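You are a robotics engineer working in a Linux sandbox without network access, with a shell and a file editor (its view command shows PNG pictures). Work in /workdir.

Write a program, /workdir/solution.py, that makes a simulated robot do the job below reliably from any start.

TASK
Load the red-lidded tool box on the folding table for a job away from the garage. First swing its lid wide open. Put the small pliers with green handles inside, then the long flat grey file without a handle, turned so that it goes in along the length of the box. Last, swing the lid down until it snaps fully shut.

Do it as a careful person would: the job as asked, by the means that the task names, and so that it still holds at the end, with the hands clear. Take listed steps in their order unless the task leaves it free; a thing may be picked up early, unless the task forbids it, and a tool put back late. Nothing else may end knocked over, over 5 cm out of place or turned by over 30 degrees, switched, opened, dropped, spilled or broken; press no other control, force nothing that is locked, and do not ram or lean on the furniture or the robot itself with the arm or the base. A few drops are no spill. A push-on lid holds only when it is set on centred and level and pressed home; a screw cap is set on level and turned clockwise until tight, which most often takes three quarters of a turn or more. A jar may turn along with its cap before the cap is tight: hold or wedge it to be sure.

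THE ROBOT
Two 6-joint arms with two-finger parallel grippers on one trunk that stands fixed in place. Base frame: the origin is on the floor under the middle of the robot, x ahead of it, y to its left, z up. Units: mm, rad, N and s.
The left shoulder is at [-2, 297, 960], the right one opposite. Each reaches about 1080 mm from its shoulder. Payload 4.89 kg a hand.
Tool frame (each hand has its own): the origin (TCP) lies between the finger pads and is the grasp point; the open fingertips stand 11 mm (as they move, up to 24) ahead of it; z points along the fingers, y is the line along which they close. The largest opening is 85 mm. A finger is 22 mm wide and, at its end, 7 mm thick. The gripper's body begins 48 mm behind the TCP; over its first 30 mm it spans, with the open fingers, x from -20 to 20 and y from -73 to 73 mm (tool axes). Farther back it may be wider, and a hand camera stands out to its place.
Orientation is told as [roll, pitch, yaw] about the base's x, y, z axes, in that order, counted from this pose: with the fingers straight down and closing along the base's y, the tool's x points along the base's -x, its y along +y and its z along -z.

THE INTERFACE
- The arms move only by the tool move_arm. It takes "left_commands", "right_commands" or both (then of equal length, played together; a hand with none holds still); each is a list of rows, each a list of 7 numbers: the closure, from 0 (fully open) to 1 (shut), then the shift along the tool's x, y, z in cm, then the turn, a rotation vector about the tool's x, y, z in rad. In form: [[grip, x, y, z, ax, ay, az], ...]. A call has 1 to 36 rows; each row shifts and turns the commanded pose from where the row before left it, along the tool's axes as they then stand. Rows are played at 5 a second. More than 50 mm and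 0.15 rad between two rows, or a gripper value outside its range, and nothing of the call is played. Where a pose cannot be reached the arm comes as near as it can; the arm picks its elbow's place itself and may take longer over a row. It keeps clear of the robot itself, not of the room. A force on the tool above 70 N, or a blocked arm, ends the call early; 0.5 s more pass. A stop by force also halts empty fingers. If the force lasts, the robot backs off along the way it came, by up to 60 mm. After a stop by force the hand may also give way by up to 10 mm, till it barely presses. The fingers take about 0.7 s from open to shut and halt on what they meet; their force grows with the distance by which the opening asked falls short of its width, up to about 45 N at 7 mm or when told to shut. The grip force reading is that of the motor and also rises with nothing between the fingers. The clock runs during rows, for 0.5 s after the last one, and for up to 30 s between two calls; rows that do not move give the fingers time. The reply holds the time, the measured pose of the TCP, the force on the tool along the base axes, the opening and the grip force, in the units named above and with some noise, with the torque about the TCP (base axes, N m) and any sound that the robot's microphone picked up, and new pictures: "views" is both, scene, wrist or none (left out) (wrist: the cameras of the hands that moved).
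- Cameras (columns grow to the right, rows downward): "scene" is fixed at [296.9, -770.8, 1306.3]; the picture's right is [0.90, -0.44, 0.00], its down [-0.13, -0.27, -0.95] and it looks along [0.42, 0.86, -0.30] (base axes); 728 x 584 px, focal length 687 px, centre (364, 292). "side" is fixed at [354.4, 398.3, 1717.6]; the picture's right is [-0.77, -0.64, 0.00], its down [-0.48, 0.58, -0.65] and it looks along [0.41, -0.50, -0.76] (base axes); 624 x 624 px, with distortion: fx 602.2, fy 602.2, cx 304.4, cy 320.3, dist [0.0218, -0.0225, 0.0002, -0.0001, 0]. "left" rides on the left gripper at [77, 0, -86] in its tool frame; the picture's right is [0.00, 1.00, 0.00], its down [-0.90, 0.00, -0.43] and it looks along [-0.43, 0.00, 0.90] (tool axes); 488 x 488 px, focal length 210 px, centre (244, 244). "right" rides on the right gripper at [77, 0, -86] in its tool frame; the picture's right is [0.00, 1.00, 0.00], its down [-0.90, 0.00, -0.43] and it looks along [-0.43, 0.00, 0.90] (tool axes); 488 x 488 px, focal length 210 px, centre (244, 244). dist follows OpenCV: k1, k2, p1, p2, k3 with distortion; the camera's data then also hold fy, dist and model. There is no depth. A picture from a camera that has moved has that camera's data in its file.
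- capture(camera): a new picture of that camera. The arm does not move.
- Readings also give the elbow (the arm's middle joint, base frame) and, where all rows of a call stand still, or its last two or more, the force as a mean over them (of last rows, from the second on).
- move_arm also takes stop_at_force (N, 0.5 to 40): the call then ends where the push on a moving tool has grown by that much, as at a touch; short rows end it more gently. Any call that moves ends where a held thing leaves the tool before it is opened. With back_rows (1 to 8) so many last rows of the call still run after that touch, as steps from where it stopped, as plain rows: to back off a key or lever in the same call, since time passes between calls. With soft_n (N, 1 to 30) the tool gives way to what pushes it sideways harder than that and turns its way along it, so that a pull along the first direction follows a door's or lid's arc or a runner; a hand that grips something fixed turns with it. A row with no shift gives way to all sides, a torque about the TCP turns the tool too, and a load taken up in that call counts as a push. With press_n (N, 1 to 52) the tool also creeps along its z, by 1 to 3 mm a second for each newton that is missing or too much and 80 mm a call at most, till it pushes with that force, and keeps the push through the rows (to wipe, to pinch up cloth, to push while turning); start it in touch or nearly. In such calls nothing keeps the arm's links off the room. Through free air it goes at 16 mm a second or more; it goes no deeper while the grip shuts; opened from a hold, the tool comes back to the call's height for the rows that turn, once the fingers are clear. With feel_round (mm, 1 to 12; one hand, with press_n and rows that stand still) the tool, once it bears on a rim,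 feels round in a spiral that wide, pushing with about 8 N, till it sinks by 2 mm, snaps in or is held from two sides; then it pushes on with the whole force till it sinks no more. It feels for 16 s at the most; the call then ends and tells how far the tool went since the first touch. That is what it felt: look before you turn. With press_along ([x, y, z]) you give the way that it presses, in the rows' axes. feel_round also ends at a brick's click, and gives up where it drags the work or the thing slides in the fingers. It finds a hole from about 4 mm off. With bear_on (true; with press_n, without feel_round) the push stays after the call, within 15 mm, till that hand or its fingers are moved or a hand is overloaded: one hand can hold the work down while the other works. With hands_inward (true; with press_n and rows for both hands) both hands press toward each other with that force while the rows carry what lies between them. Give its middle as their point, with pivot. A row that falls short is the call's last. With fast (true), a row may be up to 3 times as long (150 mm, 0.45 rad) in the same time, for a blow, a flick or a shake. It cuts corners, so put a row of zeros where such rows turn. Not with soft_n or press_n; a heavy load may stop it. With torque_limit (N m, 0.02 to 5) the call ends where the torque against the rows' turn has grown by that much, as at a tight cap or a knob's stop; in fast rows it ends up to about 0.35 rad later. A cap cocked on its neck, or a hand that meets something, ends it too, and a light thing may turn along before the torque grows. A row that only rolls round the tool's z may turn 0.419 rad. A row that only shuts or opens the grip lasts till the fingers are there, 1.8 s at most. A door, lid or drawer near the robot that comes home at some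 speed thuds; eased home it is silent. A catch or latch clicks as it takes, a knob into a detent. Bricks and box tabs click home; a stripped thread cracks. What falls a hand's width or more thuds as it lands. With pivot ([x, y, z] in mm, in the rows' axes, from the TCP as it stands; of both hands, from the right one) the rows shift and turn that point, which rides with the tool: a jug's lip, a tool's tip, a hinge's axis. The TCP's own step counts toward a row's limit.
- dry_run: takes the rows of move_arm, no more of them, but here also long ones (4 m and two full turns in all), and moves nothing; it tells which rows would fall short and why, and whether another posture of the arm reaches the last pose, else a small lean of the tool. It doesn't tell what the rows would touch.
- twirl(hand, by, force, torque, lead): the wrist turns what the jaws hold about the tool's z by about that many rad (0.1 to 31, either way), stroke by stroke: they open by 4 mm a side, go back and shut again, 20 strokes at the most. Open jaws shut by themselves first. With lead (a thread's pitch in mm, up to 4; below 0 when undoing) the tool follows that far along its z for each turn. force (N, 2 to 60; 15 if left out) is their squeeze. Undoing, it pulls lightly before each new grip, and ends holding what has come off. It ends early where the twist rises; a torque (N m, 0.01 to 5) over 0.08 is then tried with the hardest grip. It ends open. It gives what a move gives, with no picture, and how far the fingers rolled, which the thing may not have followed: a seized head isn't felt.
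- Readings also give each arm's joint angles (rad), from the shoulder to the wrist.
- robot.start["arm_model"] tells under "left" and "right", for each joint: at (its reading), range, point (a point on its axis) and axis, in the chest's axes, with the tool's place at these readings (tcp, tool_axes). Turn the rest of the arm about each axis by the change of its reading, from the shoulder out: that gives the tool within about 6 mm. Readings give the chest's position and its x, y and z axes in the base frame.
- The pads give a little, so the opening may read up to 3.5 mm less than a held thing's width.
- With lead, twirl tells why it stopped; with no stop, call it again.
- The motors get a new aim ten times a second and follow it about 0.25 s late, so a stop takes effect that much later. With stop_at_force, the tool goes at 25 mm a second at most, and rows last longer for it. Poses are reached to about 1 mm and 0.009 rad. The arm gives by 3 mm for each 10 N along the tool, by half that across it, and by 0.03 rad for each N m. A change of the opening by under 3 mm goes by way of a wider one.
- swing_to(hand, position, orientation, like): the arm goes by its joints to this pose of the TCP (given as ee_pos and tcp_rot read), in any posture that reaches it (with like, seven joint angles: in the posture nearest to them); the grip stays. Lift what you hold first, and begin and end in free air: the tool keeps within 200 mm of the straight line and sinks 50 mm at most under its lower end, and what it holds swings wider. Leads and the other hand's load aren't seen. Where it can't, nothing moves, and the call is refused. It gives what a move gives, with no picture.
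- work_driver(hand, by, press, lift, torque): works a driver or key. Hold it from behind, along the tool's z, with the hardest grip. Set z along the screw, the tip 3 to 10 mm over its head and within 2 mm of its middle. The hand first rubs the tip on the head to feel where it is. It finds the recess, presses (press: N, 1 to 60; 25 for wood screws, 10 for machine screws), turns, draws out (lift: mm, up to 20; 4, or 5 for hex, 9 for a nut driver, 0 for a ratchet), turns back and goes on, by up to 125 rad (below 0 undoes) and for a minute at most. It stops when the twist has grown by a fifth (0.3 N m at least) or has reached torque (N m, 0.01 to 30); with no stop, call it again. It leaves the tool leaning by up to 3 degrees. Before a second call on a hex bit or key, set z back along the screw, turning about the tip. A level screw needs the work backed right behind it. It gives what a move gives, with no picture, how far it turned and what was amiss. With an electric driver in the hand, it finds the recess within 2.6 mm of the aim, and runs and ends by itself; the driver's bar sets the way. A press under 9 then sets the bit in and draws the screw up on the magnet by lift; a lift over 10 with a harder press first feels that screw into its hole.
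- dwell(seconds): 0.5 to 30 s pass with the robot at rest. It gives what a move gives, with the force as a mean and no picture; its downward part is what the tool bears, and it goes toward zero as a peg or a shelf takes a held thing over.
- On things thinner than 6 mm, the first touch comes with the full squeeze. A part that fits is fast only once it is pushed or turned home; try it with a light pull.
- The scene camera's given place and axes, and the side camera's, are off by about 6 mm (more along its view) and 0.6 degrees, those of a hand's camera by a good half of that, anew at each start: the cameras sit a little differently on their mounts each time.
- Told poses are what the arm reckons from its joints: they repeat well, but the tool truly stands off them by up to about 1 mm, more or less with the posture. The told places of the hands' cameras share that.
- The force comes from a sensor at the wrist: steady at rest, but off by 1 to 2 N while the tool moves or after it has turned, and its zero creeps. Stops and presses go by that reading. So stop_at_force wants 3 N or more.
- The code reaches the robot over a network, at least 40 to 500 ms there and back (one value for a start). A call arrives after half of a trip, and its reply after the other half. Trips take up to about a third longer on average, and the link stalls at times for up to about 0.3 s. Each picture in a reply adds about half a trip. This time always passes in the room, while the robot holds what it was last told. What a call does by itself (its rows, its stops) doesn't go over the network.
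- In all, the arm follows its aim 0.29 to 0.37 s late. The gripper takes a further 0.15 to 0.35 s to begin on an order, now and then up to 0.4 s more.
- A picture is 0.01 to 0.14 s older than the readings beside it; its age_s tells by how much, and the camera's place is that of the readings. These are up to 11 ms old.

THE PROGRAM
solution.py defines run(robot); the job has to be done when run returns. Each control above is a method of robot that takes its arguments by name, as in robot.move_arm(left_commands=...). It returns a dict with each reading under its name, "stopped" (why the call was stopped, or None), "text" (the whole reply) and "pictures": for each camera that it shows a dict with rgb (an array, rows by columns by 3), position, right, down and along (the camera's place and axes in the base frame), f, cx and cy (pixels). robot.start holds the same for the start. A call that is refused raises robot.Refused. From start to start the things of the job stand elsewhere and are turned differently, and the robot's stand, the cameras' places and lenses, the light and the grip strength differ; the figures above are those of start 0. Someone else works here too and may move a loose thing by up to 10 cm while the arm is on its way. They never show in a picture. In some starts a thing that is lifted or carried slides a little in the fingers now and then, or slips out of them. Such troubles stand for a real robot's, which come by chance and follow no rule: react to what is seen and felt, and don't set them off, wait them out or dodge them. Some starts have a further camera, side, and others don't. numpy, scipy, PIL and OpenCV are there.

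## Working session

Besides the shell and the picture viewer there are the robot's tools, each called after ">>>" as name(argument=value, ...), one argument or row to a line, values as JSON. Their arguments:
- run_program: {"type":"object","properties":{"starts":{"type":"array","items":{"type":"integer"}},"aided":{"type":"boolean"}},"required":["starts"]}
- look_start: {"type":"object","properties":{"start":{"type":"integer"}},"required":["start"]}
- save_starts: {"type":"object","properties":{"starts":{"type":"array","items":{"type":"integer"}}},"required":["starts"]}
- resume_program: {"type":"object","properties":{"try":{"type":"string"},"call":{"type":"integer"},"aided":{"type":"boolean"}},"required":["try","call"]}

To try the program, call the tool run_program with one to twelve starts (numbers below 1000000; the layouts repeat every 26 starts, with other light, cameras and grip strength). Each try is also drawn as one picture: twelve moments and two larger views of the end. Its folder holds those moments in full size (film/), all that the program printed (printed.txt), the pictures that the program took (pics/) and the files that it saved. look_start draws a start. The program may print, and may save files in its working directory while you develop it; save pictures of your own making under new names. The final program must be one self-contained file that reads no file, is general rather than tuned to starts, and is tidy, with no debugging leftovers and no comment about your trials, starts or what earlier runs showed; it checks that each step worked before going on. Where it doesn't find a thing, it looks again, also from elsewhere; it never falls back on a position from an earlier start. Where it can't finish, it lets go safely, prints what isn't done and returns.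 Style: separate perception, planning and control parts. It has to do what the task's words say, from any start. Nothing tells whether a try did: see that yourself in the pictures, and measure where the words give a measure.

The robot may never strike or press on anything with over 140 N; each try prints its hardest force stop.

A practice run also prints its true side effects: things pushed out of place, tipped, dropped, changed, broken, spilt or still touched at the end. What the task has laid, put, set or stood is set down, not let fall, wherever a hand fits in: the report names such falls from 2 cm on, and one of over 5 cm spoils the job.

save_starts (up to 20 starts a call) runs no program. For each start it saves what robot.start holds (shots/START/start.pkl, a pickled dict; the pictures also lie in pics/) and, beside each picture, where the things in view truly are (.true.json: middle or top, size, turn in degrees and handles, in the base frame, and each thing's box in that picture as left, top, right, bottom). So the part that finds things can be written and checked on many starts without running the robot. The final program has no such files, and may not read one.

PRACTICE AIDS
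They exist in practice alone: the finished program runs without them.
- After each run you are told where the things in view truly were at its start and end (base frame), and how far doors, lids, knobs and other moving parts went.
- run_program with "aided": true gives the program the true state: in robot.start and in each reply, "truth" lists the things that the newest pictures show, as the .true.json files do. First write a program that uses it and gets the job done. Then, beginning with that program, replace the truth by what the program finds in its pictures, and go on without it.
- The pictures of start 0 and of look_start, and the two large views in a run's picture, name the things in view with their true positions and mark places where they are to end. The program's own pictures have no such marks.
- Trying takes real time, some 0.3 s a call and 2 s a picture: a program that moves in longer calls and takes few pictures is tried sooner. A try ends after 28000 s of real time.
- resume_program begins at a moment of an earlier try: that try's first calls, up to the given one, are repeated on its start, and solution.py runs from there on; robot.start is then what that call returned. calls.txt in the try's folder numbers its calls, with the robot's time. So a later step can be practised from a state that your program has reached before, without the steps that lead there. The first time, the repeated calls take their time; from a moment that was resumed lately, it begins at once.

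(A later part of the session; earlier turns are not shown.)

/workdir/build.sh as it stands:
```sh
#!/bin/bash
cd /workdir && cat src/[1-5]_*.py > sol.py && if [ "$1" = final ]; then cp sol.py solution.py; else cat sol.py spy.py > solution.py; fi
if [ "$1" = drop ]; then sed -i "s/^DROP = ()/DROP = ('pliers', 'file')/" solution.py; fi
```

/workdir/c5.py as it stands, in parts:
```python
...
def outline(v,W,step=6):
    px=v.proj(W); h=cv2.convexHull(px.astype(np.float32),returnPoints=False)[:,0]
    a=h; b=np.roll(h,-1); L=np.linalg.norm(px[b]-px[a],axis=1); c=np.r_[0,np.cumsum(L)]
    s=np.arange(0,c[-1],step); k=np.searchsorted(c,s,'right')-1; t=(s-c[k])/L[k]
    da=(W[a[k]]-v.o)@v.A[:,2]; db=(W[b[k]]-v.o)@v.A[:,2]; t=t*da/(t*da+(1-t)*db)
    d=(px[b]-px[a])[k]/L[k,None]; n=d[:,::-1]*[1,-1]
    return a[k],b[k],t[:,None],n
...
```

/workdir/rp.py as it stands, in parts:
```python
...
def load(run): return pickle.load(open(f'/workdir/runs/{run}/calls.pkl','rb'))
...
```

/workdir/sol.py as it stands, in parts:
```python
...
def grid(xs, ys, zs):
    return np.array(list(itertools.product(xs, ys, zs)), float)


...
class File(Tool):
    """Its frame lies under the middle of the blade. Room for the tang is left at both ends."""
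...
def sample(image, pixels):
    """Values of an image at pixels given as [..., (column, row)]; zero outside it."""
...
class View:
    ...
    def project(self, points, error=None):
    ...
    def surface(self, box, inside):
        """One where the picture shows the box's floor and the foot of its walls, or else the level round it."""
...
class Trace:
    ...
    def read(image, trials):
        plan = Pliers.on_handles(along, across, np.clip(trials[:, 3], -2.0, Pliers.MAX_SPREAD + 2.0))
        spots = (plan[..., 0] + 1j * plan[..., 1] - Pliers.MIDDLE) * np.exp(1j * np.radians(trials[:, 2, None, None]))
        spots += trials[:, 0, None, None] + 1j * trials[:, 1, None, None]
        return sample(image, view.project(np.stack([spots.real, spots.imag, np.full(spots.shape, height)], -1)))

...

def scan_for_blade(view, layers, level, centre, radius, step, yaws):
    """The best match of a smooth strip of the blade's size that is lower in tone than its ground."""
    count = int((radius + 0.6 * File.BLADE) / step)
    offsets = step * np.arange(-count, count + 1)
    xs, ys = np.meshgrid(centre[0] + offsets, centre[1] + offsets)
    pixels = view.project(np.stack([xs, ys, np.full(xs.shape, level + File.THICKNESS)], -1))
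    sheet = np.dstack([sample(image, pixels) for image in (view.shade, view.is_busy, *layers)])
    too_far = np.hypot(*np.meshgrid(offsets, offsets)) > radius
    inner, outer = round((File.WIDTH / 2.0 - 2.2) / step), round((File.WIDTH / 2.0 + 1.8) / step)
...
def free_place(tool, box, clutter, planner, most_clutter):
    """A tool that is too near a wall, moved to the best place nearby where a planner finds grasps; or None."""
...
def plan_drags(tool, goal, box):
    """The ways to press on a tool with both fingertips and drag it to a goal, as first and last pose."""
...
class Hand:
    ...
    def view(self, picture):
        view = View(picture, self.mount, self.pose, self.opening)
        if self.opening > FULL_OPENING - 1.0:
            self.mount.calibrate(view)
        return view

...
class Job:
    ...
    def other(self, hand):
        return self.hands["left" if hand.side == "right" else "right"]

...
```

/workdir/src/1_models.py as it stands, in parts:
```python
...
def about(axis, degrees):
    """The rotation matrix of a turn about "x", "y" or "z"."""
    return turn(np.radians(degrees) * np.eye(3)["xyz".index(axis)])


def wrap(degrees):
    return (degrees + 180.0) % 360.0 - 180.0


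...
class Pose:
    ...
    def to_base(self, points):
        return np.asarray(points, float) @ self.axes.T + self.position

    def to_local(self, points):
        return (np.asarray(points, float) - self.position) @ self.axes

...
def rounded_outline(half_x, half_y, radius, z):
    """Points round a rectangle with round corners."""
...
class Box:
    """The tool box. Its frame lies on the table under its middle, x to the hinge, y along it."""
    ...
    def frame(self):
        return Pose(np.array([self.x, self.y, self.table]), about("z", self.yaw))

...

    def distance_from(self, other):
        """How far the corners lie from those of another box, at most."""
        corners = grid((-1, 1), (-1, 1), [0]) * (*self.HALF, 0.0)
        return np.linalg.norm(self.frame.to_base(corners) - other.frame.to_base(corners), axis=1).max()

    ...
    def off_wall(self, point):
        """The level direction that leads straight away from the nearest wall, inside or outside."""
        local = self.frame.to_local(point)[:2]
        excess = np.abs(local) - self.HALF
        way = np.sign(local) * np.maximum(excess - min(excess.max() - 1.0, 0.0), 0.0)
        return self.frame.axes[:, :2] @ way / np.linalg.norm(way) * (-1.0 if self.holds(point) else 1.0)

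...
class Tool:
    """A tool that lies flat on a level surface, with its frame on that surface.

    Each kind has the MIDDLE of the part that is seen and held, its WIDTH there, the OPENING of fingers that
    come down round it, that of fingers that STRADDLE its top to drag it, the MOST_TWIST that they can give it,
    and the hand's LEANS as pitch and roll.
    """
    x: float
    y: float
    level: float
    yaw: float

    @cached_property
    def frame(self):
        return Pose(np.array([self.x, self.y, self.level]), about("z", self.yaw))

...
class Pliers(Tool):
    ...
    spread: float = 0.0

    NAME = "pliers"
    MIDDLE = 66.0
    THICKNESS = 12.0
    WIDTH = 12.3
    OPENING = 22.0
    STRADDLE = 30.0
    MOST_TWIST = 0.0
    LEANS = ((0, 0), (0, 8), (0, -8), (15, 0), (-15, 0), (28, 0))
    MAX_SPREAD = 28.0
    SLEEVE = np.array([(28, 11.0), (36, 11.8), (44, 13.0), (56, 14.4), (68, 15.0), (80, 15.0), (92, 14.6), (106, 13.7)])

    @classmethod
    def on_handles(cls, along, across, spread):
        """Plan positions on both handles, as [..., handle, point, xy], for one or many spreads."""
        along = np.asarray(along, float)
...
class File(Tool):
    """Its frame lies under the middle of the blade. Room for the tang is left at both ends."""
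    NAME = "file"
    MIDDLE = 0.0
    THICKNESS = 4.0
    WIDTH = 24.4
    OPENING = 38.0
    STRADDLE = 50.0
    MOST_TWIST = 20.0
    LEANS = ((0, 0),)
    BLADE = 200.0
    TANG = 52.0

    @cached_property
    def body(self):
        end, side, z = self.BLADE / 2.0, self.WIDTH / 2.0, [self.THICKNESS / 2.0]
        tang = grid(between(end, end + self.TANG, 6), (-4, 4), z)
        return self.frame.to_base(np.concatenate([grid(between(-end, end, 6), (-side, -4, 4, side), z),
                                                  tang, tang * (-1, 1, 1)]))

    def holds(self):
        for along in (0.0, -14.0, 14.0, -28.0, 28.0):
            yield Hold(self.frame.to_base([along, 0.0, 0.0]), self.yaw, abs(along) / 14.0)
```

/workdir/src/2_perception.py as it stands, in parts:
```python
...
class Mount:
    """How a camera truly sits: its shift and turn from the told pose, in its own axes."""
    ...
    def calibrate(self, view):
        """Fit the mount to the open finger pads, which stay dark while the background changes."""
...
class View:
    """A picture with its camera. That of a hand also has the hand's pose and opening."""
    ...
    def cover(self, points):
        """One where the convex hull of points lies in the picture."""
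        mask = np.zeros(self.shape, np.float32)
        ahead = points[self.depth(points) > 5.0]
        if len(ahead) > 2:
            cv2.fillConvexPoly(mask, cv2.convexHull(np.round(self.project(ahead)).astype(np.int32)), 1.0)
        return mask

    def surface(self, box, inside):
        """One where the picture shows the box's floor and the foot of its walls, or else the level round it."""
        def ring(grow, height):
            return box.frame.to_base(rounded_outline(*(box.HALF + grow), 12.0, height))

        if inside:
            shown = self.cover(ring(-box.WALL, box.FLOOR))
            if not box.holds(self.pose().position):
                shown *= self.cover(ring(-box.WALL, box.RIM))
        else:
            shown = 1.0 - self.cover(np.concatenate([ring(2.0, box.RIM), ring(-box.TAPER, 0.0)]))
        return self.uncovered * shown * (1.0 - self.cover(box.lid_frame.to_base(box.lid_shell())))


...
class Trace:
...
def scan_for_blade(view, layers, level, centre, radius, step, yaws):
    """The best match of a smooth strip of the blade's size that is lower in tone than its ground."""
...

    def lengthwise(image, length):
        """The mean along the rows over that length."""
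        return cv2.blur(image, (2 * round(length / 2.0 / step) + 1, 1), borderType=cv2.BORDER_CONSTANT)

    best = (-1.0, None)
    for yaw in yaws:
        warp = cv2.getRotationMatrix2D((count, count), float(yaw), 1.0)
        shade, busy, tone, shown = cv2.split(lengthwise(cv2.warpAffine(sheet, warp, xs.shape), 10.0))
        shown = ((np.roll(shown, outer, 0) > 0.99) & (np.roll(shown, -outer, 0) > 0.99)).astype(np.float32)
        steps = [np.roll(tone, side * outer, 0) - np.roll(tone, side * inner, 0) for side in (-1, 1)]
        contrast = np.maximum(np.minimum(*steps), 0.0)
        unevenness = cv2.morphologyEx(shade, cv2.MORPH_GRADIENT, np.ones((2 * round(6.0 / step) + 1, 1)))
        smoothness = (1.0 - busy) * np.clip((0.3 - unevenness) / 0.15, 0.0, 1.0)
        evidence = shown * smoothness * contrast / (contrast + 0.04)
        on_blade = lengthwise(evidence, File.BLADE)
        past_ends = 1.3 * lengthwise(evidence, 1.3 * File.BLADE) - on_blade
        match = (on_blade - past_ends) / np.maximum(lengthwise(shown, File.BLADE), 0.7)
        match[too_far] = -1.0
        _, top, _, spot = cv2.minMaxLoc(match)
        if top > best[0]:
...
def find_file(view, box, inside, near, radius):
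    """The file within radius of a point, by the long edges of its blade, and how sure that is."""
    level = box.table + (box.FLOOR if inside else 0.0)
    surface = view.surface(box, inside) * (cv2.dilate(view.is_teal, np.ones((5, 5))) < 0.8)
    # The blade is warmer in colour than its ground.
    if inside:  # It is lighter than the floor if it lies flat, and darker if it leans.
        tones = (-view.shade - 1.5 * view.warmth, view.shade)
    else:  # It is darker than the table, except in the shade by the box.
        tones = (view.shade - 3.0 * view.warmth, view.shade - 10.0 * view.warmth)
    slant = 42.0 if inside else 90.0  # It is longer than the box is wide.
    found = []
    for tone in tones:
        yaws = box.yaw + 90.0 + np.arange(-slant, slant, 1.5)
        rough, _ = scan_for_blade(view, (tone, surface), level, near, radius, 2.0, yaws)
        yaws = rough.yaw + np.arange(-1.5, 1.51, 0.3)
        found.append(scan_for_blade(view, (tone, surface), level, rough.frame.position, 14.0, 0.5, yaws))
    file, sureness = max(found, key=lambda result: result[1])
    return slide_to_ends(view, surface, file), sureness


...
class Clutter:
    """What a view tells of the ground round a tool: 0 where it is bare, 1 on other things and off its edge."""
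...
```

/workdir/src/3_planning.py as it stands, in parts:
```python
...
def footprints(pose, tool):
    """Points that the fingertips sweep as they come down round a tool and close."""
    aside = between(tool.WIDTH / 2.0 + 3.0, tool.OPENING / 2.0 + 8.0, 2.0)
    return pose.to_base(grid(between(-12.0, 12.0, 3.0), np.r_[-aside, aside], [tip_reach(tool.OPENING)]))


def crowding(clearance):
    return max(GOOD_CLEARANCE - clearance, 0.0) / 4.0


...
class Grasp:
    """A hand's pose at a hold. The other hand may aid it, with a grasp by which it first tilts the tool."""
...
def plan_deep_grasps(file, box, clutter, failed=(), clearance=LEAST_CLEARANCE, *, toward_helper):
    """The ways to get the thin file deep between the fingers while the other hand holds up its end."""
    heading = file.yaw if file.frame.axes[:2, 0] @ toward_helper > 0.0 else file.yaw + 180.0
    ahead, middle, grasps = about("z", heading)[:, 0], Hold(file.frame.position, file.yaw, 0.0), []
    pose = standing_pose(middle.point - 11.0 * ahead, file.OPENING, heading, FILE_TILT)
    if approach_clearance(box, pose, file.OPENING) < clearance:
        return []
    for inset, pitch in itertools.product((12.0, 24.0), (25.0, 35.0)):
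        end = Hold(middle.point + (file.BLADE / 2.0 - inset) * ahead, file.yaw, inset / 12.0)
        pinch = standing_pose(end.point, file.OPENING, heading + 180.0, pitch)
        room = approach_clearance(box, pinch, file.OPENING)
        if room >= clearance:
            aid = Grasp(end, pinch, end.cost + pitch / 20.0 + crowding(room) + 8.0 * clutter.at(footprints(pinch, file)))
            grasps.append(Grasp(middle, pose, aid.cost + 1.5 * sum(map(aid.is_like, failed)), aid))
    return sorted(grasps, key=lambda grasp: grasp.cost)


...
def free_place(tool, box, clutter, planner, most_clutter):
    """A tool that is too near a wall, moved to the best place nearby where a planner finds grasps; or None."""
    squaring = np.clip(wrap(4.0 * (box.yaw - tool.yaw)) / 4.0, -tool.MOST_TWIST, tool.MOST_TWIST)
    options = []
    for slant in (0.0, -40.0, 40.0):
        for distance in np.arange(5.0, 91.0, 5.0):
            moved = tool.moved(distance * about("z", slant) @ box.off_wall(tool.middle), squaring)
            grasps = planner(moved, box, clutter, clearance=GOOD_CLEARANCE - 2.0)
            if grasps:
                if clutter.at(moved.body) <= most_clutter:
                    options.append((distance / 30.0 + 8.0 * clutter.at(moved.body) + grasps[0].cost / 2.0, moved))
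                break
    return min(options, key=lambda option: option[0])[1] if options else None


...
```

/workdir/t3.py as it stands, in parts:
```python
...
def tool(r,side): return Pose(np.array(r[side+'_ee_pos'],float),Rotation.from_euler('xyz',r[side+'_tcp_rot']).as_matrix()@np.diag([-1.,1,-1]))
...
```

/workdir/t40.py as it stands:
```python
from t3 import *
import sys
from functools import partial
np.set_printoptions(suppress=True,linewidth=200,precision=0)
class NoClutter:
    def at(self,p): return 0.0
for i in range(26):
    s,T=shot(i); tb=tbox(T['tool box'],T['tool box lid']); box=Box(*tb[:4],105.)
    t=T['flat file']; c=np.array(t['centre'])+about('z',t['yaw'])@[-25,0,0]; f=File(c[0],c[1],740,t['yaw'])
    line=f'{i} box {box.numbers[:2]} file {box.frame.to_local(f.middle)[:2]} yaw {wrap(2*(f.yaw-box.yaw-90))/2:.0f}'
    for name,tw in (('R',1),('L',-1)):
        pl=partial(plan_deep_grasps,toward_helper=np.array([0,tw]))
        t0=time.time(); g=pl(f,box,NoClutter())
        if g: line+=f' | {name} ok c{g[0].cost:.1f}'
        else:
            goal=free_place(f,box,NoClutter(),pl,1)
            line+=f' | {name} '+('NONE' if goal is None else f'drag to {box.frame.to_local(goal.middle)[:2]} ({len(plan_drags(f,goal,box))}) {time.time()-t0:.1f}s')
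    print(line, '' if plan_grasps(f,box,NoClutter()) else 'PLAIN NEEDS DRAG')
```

View /workdir/v/a.png

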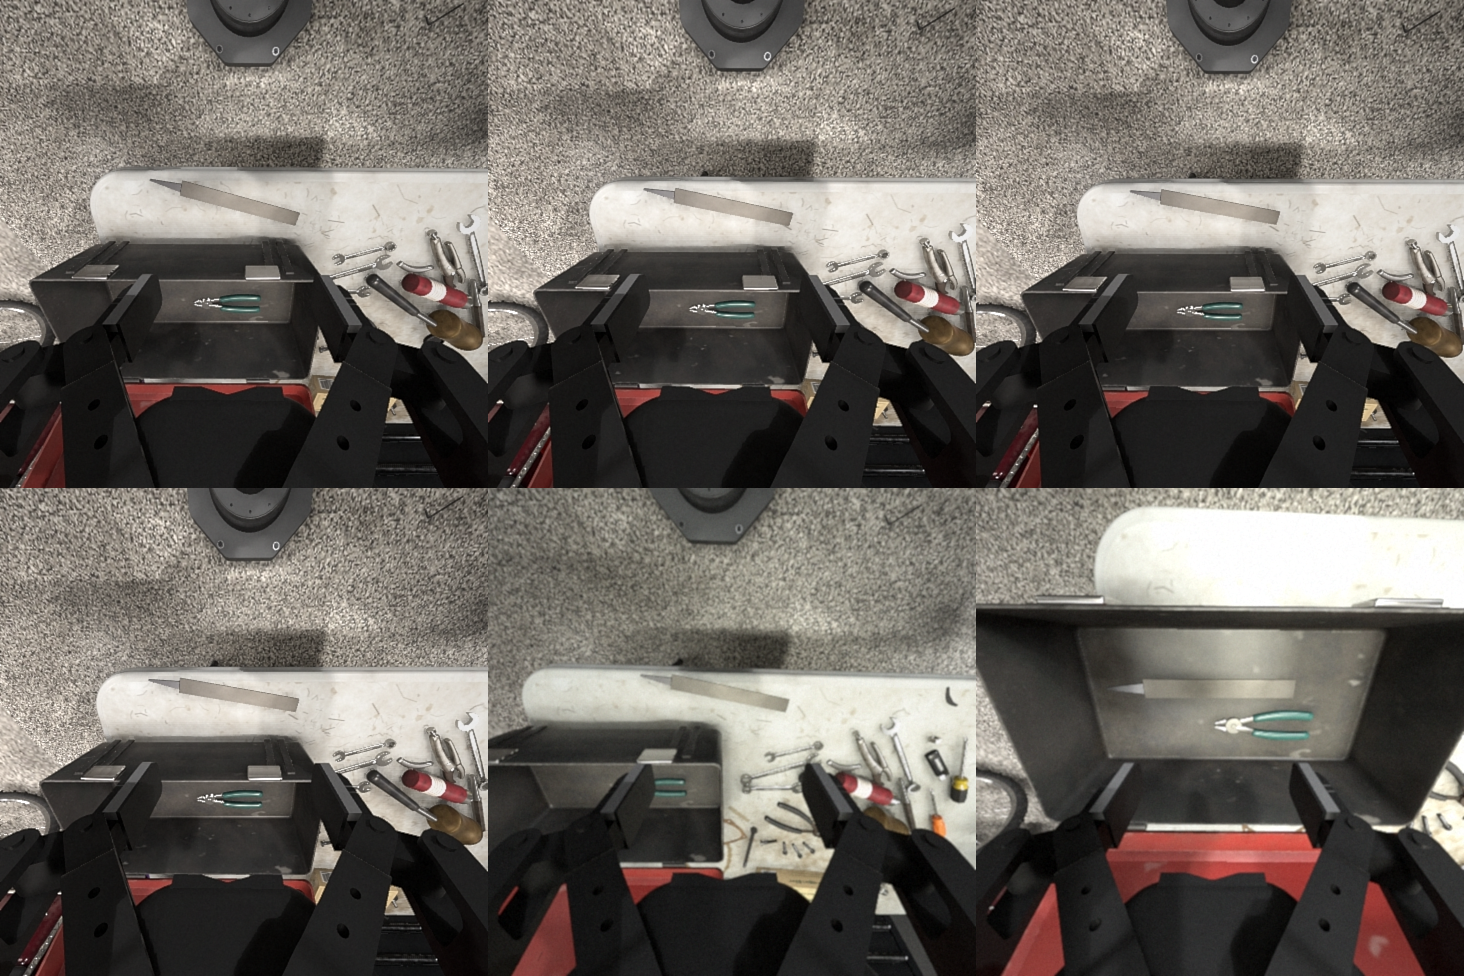

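```bash
cd /workdir && python - <<'E'
import re
def sub(f,a,b,n=1):
    s=open(f).read(); assert s.count(a)==n,(f,a,s.count(a)); open(f,'w').write(s.replace(a,b))
m='src/1_models.py'
sub(m,'''    come down round it, that of fingers that STRADDLE its top to drag it, the MOST_TWIST that they can give it,
    and the hand's LEANS as pitch and roll.''','''    come down round it, that of fingers that STRADDLE its top to drag it, the TWIST that they can give it for
    each mm of the way, and the hand's LEANS as pitch and roll.''')
sub(m,'MOST_TWIST = 0.0','TWIST = 0.0')
sub(m,'MOST_TWIST = 20.0','TWIST = 0.4')
p='src/3_planning.py'
sub(p,'''    squaring = np.clip(wrap(4.0 * (box.yaw - tool.yaw)) / 4.0, -tool.MOST_TWIST, tool.MOST_TWIST)
''','''    squaring = wrap(4.0 * (box.yaw - tool.yaw)) / 4.0
''')
sub(p,'''            moved = tool.moved(distance * about("z", slant) @ box.off_wall(tool.middle), squaring)
''','''            twist = np.clip(squaring, -tool.TWIST * distance, tool.TWIST * distance)
            moved = tool.moved(distance * about("z", slant) @ box.off_wall(tool.middle), twist)
''')
sub(p,'''            aid = Grasp(end, pinch, end.cost + pitch / 20.0 + crowding(room) + 8.0 * clutter.at(footprints(pinch, file)))
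            grasps.append(Grasp(middle, pose, aid.cost + 1.5 * sum(map(aid.is_like, failed)), aid))
''','''            cost = end.cost + pitch / 20.0 + crowding(room) + 8.0 * clutter.at(footprints(pinch, file))
            aid = Grasp(end, pinch, cost)
            grasps.append(Grasp(middle, pose, cost + 1.5 * sum(map(aid.is_like, failed)), aid))
''')
E
./build.sh && python t40.py | grep -E 'drag|NONE|DRAG'; cat t38.py; cat t35.py; cat t29.py
```

```text
1 box [ 775. -102.] file [-179.  170.] yaw 0 | R drag to [-194.  170.] (30) 0.3s | L drag to [-194.  170.] (30) 0.3s 
3 box [775. -52.] file [-187.   39.] yaw 9 | R ok c2.2 | L drag to [-202.   39.] (30) 0.4s 
4 box [ 825. -102.] file [-184.  207.] yaw 4 | R ok c2.2 | L drag to [-194.  208.] (32) 0.3s 
5 box [825. -52.] file [-149.   76.] yaw -6 | R drag to [-194.   76.] (22) 0.4s | L drag to [-194.   76.] (22) 0.4s PLAIN NEEDS DRAG
6 box [775. -52.] file [-151.   60.] yaw -4 | R drag to [-186.   60.] (24) 0.4s | L drag to [-191.   60.] (24) 0.4s PLAIN NEEDS DRAG
7 box [775. -52.] file [-173.  330.] yaw -1 | R ok c2.2 | L drag to [-183.  334.] (50) 0.4s 
9 box [ 775. -102.] file [-187.  221.] yaw 2 | R ok c2.2 | L drag to [-191.  223.] (35) 0.3s 
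10 box [ 825. -102.] file [-181.  140.] yaw -4 | R drag to [-191.  140.] (30) 0.3s | L drag to [-191.  140.] (30) 0.3s PLAIN NEEDS DRAG
11 box [ 775. -102.] file [-172.   83.] yaw -15 | R drag to [-197.   83.] (30) 0.4s | L drag to [-197.   83.] (30) 0.3s 
14 box [ 775. -152.] file [-189.  273.] yaw 6 | R ok c2.2 | L drag to [-199.  273.] (48) 0.4s 
15 box [ 761. -178.] file [-119.  218.] yaw -4 | R drag to [-153.  261.] (17) 0.4s | L drag to [-192.  232.] (17) 0.7s PLAIN NEEDS DRAG
17 box [ 804. -121.] file [-166.  209.] yaw -11 | R drag to [-181.  211.] (30) 0.3s | L drag to [-181.  211.] (30) 0.4s PLAIN NEEDS DRAG
18 box [775. -52.] file [-174.  199.] yaw 1 | R drag to [-189.  199.] (30) 0.3s | L drag to [-193.  215.] (30) 0.3s 
21 box [ 825. -102.] file [-178.   43.] yaw -4 | R drag to [-193.   43.] (30) 0.3s | L drag to [-193.   43.] (30) 0.3s 
22 box [ 775. -102.] file [-188.  141.] yaw -11 | R ok c2.2 | L drag to [-198.  141.] (30) 0.3s 
23 box [757. -80.] file [-130.  212.] yaw 0 | R drag to [-153.  262.] (22) 0.4s | L drag to [-192.  195.] (22) 0.7s PLAIN NEEDS DRAG
25 box [775. -52.] file [-181.  145.] yaw -5 | R drag to [-191.  145.] (30) 0.3s | L drag to [-191.  145.] (30) 0.3s PLAIN NEEDS DRAG
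from rp import *
import sol, sys, os
from multiprocessing import Pool
cv2.setNumThreads(1)
D=pickle.load(open('/tmp/table.pkl','rb'))
def scan(view, layers, level, centre, radius, step, yaws, busy):
    count = int((radius + 0.6 * File.BLADE) / step)
    offsets = step * np.arange(-count, count + 1)
    xs, ys = np.meshgrid(centre[0] + offsets, centre[1] + offsets)
    pixels = view.project(np.stack([xs, ys, np.full(xs.shape, level + File.THICKNESS)], -1))
    sheet = np.dstack([sample(image, pixels) for image in (view.shade, *layers, view.is_busy)])
    too_far = np.hypot(*np.meshgrid(offsets, offsets)) > radius
    inner, outer = round((File.WIDTH / 2.0 - 2.2) / step), round((File.WIDTH / 2.0 + 1.8) / step)
    def lengthwise(image, length):
        return cv2.blur(image, (2 * round(length / 2.0 / step) + 1, 1), borderType=cv2.BORDER_CONSTANT)
    best = (-1.0, None)
    for yaw in yaws:
        warp = cv2.getRotationMatrix2D((count, count), float(yaw), 1.0)
        shade, tone, shown, bz = cv2.split(lengthwise(cv2.warpAffine(sheet, warp, xs.shape), 10.0))
        shown = ((np.roll(shown, outer, 0) > 0.99) & (np.roll(shown, -outer, 0) > 0.99)).astype(np.float32)
        steps = [np.roll(tone, side * outer, 0) - np.roll(tone, side * inner, 0) for side in (-1, 1)]
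        contrast = np.maximum(np.minimum(*steps), 0.0)
        unevenness = cv2.morphologyEx(shade, cv2.MORPH_GRADIENT, np.ones((2 * round(6.0 / step) + 1, 1)))
        evidence = shown * contrast / (contrast + 0.04) * np.clip((0.3 - unevenness) / 0.15, 0.0, 1.0)
        if busy: evidence*=np.clip(1-busy*bz,0,1)
        on_blade = lengthwise(evidence, File.BLADE)
        past_ends = 1.3 * lengthwise(evidence, 1.3 * File.BLADE) - on_blade
        match = (on_blade - past_ends) / np.maximum(lengthwise(shown, File.BLADE), 0.7)
        match[too_far] = -1.0
        _, top, _, spot = cv2.minMaxLoc(match)
        if top > best[0]:
            shift = about("z", yaw)[:2, :2] @ ((np.array(spot) - count) * step)
            best = (top, File(*(centre[:2] + shift), level, float(yaw)))
    return best[::-1]
def one(a):
    i,(wa,wb,busy),dofalse=a
    run,k,who,va,box,c,yaw=D[i]
    v=View(*va); close='take' in who; tone=wa*v.shade-wb*v.warmth; s=v.surface(box,False); T=F=None
    near,rad=((v.tool.position,110.) if close else (box.frame.position,450.) if 'locate' in who else (v.tool.position,300.))
    if c is not None:
        f=File(*c,740.,yaw)
        if sample(s,v.project(f.body[:136])).mean()>0.7 and np.linalg.norm(c-near[:2])<rad:
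            T=(scan(v,(tone,s),box.table,np.array([*c,0.]),14,0.5,yaw+np.arange(-1.5,1.51,.5),busy)[1],run,k,close)
        s=s*(1-cv2.dilate(v.cover(f.body),np.ones((5,5))))
    if dofalse:
        r,_=scan(v,(tone,s),box.table,near,rad,2.0,box.yaw+np.arange(0,180,3.0) ,busy)
        f,q=scan(v,(tone,s),box.table,r.frame.position,14,0.5,r.yaw+np.arange(-2.1,2.11,.6),busy); F=(q,run,k,close,f.middle[:2])
    return T,F
if __name__=='__main__':
  with Pool(2) as P:
    for cfg in eval(sys.argv[1]):
        R=P.map(one,[(i,cfg,len(sys.argv)>2) for i in range(len(D))])
        print(cfg)
        for close in (False,True):
            T=sorted(t for t,f in R if t and t[3]==close); F=sorted((f for t,f in R if f and f[3]==close),key=lambda x:-x[0])
            print('  close' if close else '  far  ',len(T),'med %.2f'%T[len(T)//2][0],' '.join(f'{q:.2f}({r[9:]}:{k})' for q,r,k,_ in T[:10]))
            if F: print('     false',' '.join(f'{q:.2f}({r[9:]}:{k} {p[0]:.0f},{p[1]:.0f})' for q,r,k,_,p in F[:7]),flush=True)
"""dataset of table views with the file's true place"""
from rp import *
import re, copy, glob, os
D=[]
for f in sorted(glob.glob('runs/*/calls.pkl')):
    run=f.split('/')[1]
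    try: V=views(run)
    except Exception as e: print(run,'skip',e); continue
    start,calls=load(run); L=open(f'runs/{run}/log.txt').read().split('\n')
    bs=[l for l in L if 'BOX' in l and 'None' not in l]
    if len(bs)<2: continue
    b=bs[1]; box=Box(*map(float,re.findall(r'-?[\d.]+',b)[:5]))
    n=0; last=None
    for i,l in enumerate(L):
        if 'SEE file in=False' not in l: continue
        j=i
        while not L[j][0].isdigit(): j-=1
        k=int(L[j].split()[0])
        if 'locate' in V[k].who: k=sorted(x for x in V if x<=k)[-3]
        v=V[k]
        bx=replace(box,lid=0.) if 'locate' in v.who else box
        if 'truth' in start:
            t=calls[k-1][2]['truth']; t=t['things'] if isinstance(t,dict) else t
            t=next((x for x in t if x['name']=='flat file'),None)
            if t is None: continue
            c=(np.array(t['centre'])+about('z',t['yaw'])@[-25,0,0])[:2]; yaw=t['yaw']
            if box.holds([*c,0]): c=None
        else:
            q=float(re.search(r'q=([\d.]+)',l)[1])
            if q<0.7: continue
            nums=list(map(float,re.findall(r'-?[\d.]+',l.split('array')[1])[:3])); c=np.array(nums[:2]); yaw=nums[2]
        key=(np.round(v.tool.position/20).tolist())
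        if n>=7: break
        n+=1
        m=copy.deepcopy(v.mount); m.brightest=None
        D.append((run,k,v.who,(v.picture,m,v.tool,v.opening),bx,c,yaw))
pickle.dump(D,open('/tmp/table.pkl','wb')); print(len(D))
from rp import *
import sol
D=pickle.load(open('/tmp/inbox2.pkl','rb')); Vs=[View(*d[2]) for d in D]
for ks,kw in ((0,0),):
    sol.KS,sol.KW=ks,kw; T=[];F=[]
    for (run,k,va,tb,c),v in zip(D,Vs):
        t,q=find_file(v,tb,True,tb.frame.position,180.)
        if c is None: F.append(q)
        else: T.append((q,np.linalg.norm(t.middle[:2]-c)))
    T.sort(); print(ks,kw,'false top',np.round(sorted(F)[-6:],2).tolist(),'true',' '.join(f'{q:.2f}({e:.0f})' for q,e in T[:9]),'median',round(T[len(T)//2][0],2),'worst err',np.round(sorted(e for q,e in T)[-4:]))
```

```bash
cd /workdir && ls runs/020_start82 runs/020_start82/pics | head -70; python - <<'E'
import cv2, numpy as np
ims=[cv2.imread(f'runs/020_start82/pics/{k}_right.png') for k in (158,162,165,169)]
cv2.imwrite('v/a.png',np.vstack([np.hstack(ims[:2]),np.hstack(ims[2:])]))
E
```

```text
runs/020_start82:
calls.txt
film
film.png
pics
printed.txt
solution.py

runs/020_start82/pics:
000_left.json
000_left.png
000_right.json
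000_right.png
000_scene.json
000_scene.png
000_side.json
000_side.png
004_right.json
004_right.png
007_right.json
007_right.png
009_right.json
009_right.png
012_right.json
012_right.png
021_right.json
021_right.png
026_left.json
026_left.png
033_left.json
033_left.png
053_right.json
053_right.png
057_right.json
057_right.png
064_right.json
064_right.png
076_right.json
076_right.png
080_right.json
080_right.png
087_right.json
087_right.png
099_right.json
099_right.png
102_right.json
102_right.png
106_right.json
106_right.png
117_right.json
117_right.png
123_right.json
123_right.png
135_right.json
135_right.png
138_right.json
138_right.png
144_right.json
144_right.png
155_right.json
155_right.png
158_right.json
158_right.png
162_right.json
162_right.png
165_right.json
165_right.png
169_right.json
169_right.png
173_left.json
```

View /workdir/v/a.png

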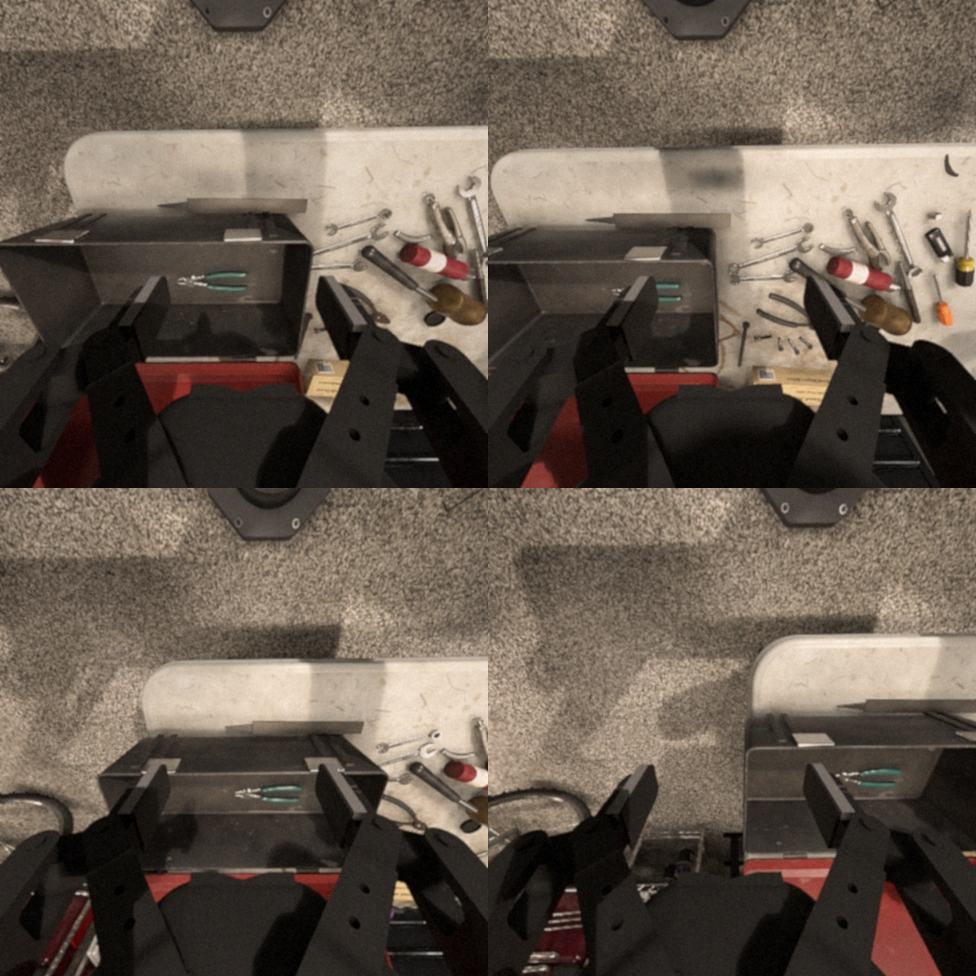

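```bash
cd /workdir && python - <<'E'
def sub(f,a,b,n=1):
    s=open(f).read(); assert s.count(a)==n,(f,a,s.count(a)); open(f,'w').write(s.replace(a,b))
p='src/2_perception.py'
sub(p,'''        shade, busy, tone, shown = cv2.split(lengthwise(cv2.warpAffine(sheet, warp, xs.shape), 10.0))
        shown = ((np.roll(shown, outer, 0) > 0.99) & (np.roll(shown, -outer, 0) > 0.99)).astype(np.float32)
        steps = [np.roll(tone, side * outer, 0) - np.roll(tone, side * inner, 0) for side in (-1, 1)]
        contrast = np.maximum(np.minimum(*steps), 0.0)
''','''        shade, busy, tone, ground, wall = cv2.split(lengthwise(cv2.warpAffine(sheet, warp, xs.shape), 10.0))
        steps = [np.roll(tone, side * outer, 0) - np.roll(tone, side * inner, 0) for side in (-1, 1)]
        is_open = [np.roll(ground, side * outer, 0) > 0.99 for side in (-1, 1)]
        # Where one edge lies by a wall, the other one has to do, and has to be the clearer for it.
        alone = [is_open[index] & (np.roll(wall, -side * outer, 0) > 0.5) & (ground > 0.99)
                 for index, side in enumerate((-1, 1))]
        shown = ((is_open[0] & is_open[1]) | alone[0] | alone[1]).astype(np.float32)
        contrast = np.maximum(np.minimum(*steps) * (is_open[0] & is_open[1]),
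                              0.25 * (steps[0] * alone[0] + steps[1] * alone[1])).clip(0.0)
''')
sub(p,'''        tones = (-view.shade - 1.5 * view.warmth, view.shade)
''','''        tones, wall = (-view.shade - 1.5 * view.warmth, view.shade), np.zeros_like(surface)
''')
sub(p,'''        tones = (view.shade - 3.0 * view.warmth, view.shade - 10.0 * view.warmth)
''','''        tones = (view.shade - 3.0 * view.warmth, view.shade - 10.0 * view.warmth)
        wall = view.cover(box.outline(8.0, 0.0))
''')
sub(p,'''        rough, _ = scan_for_blade(view, (tone, surface), level''','''        rough, _ = scan_for_blade(view, (tone, surface, wall), level''')
sub(p,'''        found.append(scan_for_blade(view, (tone, surface), level''','''        found.append(scan_for_blade(view, (tone, surface, wall), level''')
sub(p,'''        def ring(grow, height):
            return box.frame.to_base(rounded_outline(*(box.HALF + grow), 12.0, height))

''','')
sub(p,'ring(-box.WALL, box.FLOOR)','box.outline(-box.WALL, box.FLOOR)')
sub(p,'ring(-box.WALL, box.RIM)','box.outline(-box.WALL, box.RIM)')
sub(p,'[ring(2.0, box.RIM), ring(-box.TAPER, 0.0)]','[box.outline(2.0, box.RIM), box.outline(-box.TAPER, 0.0)]')
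sub('src/1_models.py','''    def distance_from(self, other):''','''    def outline(self, margin, height):
        """Points round the box at a height, with a margin beyond its rim."""
        return self.frame.to_base(rounded_outline(*(self.HALF + margin), 12.0, height))

    def distance_from(self, other):''')
E
./build.sh; cat > t41.py <<'E'
from rp import *
import json, time
box=Box(827,-104,740,0,105.)
for k in (158,162,165,169):
    j=json.load(open(f'runs/020_start82/pics/{k}_right.json'))
    if k==158: print(j)
    pic=dict(j); pic['rgb']=cv2.imread(f'runs/020_start82/pics/{k}_right.png')[...,::-1].copy()
    for a in ('right','down','along','position'): pic[a]=np.array(pic[a],float)
    cam=np.stack([pic[x] for x in ('right','down','along')],1)
    rel=np.array([[0,1,0],[-.9,0,-.43],[-.43,0,.9]]).T; rel=Rotation.from_matrix(rel).as_matrix()
    ax=Rotation.from_matrix(cam).as_matrix()@rel.T
    tool=Pose(pic['position']-ax@[77,0,-86],ax)
    M=globals().setdefault('M',Mount()); v=View(pic,M,tool,85.2); M.calibrate(v)
    t0=time.time(); f,q=find_file(v,box,False,tool.position,300.)
    print(k,M.calibrated,f'{q:.2f}',f.middle,round(f.yaw,1),box.frame.to_local(f.middle),f'{time.time()-t0:.1f}s')
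    if q>0.57:
        cl=Clutter(v,box,f,[])
        for nm,pl,mc in (('deep',partial(plan_deep_grasps,toward_helper=np.array([0,1.])),0.15),('plain',plan_grasps,1.0)):
            g=free_place(f,box,cl,pl,mc)
            print('   ',nm,len(pl(f,box,cl)),g and (box.frame.to_local(g.middle),len(plan_drags(f,g,box))))
E
python t41.py
```

```text
{'position': [617.2, 9.1, 1091.3], 'right': [0.012, 0.9999, -0.0014], 'down': [0.903, -0.0102, 0.4294], 'along': [0.4294, -0.0064, -0.9031], 'f': 209.8, 'cx': 244.0, 'cy': 244.0, 'age_s': 0.123}
158 True 0.47 [ 730.8 -188.8  742. ] 98.1 [-96.2 -84.8   2. ] 4.6s
162 True 0.60 [711.9  15.  742. ] 88.5 [-115.1  119.     2. ] 4.3s
    deep 0 (array([-184. ,   61.1,    2. ]), 0)
    plain 0 (array([-184. ,   61.1,    2. ]), 0)
165 True 0.51 [710.5  11.9 742. ] 88.2 [-116.5  115.9    2. ] 4.7s
169 True 0.56 [711.4   9.6 742. ] 89.4 [-115.6  113.6    2. ] 5.3s
```

```bash
cd /workdir && python - <<'E'
s=open('src/2_perception.py').read()
a=s.index("        steps = [np.roll(tone, side * outer, 0)"); b=s.index("        unevenness = cv2.morphologyEx(shade")
s=s[:a]+'''        steps = at_edges(tone, outer) - at_edges(tone, inner)
        # An edge that lies by a wall does not show, and the other one stands in for it.
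        walled = (at_edges(wall, outer) > 0.5) & (at_edges(ground, inner) > 0.99)
        shown = (walled | (at_edges(ground, outer) > 0.99)).all(0).astype(np.float32)
        contrast = np.maximum(steps.min(0), KW * (steps * walled[::-1]).max(0)).clip(0.0)
'''+s[b:]
s=s.replace('''    best = (-1.0, None)
    for yaw in yaws:''','''    def at_edges(image, rows):
        """The values that many rows to one side and to the other."""
        return np.stack([np.roll(image, rows, 0), np.roll(image, -rows, 0)])

    best = (-1.0, None)
    for yaw in yaws:''')
s=s.replace('def scan_for_blade','KW = 0.5\ndef scan_for_blade')
open('src/2_perception.py','w').write(s)
E
./build.sh; sed -i 's/^box=Box/import sol; sol.KW=float(sys.argv[1])\nbox=Box/; /if k==158: print/d; s/if q>0.57:/if len(sys.argv)>2:/' t41.py; for k in 0.25 0.5 1; do python t41.py $k; done
cat > t42.py <<'E'
"""false scores near the box's wall, with the true file blanked"""
from rp import *
import sol, sys
from multiprocessing import Pool
cv2.setNumThreads(1)
D=pickle.load(open('/tmp/table.pkl','rb'))
def one(a):
    i,kw=a; sol.KW=kw
    run,k,who,va,box,c,yaw=D[i]
    v=View(*va); s=v.surface(box,False)
    if c is not None: s=s*(1-cv2.dilate(v.cover(File(*c,740.,yaw).body),np.ones((5,5))))
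    wall=v.cover(box.outline(8.,0.)); out=[]
    for tone in (v.shade-3*v.warmth,v.shade-10*v.warmth):
        ys=box.yaw+np.r_[np.arange(-6,6.1,1.5),90+np.arange(-6,6.1,1.5)]
        r,_=scan_for_blade(v,(tone,s,wall),box.table,box.frame.position,240.,2.0,ys)
        f,q=scan_for_blade(v,(tone,s,wall),box.table,r.frame.position,14,0.5,r.yaw+np.arange(-1.5,1.51,.5)); out.append((q,run,k,who[-12:],box.frame.to_local(f.middle)[:2],round(f.yaw)))
    return max(out,key=lambda o:o[0])
if __name__=='__main__':
  with Pool(2) as P:
    for kw in eval(sys.argv[1]):
        R=sorted(P.map(one,[(i,kw) for i in range(len(D))]),key=lambda o:-o[0])
        print(kw,len(R)); [print('   %.2f'%r[0],*r[1:]) for r in R[:8]]; sys.stdout.flush()
E
nproc; time python t42.py '[0.5]'
```

```text
158 True 0.51 [710.7  14.1 742. ] 88.8 [-116.3  118.1    2. ] 4.2s
162 True 0.60 [711.9  15.  742. ] 88.5 [-115.1  119.     2. ] 3.8s
165 True 0.51 [710.5  11.9 742. ] 88.2 [-116.5  115.9    2. ] 3.9s
169 True 0.56 [711.4   9.6 742. ] 89.4 [-115.6  113.6    2. ] 4.2s
158 True 0.58 [710.7  14.1 742. ] 88.8 [-116.3  118.1    2. ] 4.2s
162 True 0.66 [711.4  15.  742. ] 88.5 [-115.6  119.     2. ] 3.9s
165 True 0.56 [710.   11.4 742. ] 88.5 [-117.   115.4    2. ] 3.8s
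169 True 0.60 [711.2   9.6 742. ] 89.7 [-115.8  113.6    2. ] 4.8s
158 True 0.63 [710.7  14.1 742. ] 88.8 [-116.3  118.1    2. ] 4.1s
162 True 0.71 [711.4  15.5 742. ] 88.5 [-115.6  119.5    2. ] 4.1s
165 True 0.60 [709.5  11.4 742. ] 88.8 [-117.5  115.4    2. ] 3.8s
169 True 0.63 [711.2   9.6 742. ] 89.7 [-115.8  113.6    2. ] 3.8s
2
0.5 145
   0.51 014_start52 75 ch/look_from [-200.1  144.1] 87
   0.50 014_start62 3 ox/look_from [-181.9  -33.4] 94
   0.45 011_start37 45 ch/look_from [-160.2  -23.9] 82
   0.45 014_start60 77 ch/look_from [-128.9  -91.5] 90
   0.44 012_start43 69 ch/look_from [-191.8    9.5] 89
   0.43 014_start57 96 ch/look_from [-129.   -66.5] 90
   0.43 011_start27 78 ch/look_from [-127.2  -93.3] 90
   0.42 014_start57 105 ch/look_from [-128.5  -98.5] 90
real	1m12.243s
user	2m12.007s
sys	0m3.970s
```

```bash
cd /workdir && grep -i -A3 'truly' runs/020_start82/printed.txt | head; cat >> t41.py <<'E'
    f=File(711,12,740,88.6)
    pts=f.frame.to_base(grid(np.arange(-140,141,1.),np.arange(-40,41,1.),[4]).reshape(281,81,3))
    px=v.project(pts)
    tone=v.shade-3*v.warmth
    L=[sample(x,px).T for x in (v.grey/255,(tone-np.percentile(sample(tone,px),1))/1.3,v.is_busy,v.surface(box,False),v.cover(box.outline(8,0)))]
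    globals().setdefault('IM',[]).append(np.hstack([np.clip(x,0,1)*255 for x in L]))
cv2.imwrite('v/a.png',cv2.resize(np.vstack(IM),None,fx=1.3,fy=2.6))
E
python t41.py 1
```

```text
158 True 0.63 [710.7  14.1 742. ] 88.8 [-116.3  118.1    2. ] 4.0s
162 True 0.71 [711.4  15.5 742. ] 88.5 [-115.6  119.5    2. ] 3.9s
165 True 0.60 [709.5  11.4 742. ] 88.8 [-117.5  115.4    2. ] 3.8s
169 True 0.63 [711.2   9.6 742. ] 89.7 [-115.8  113.6    2. ] 3.8s[ WARN:0@16.168] global loadsave.cpp:1063 imwrite_ Unsupported depth image for selected encoder is fallbacked to CV_8U.
```

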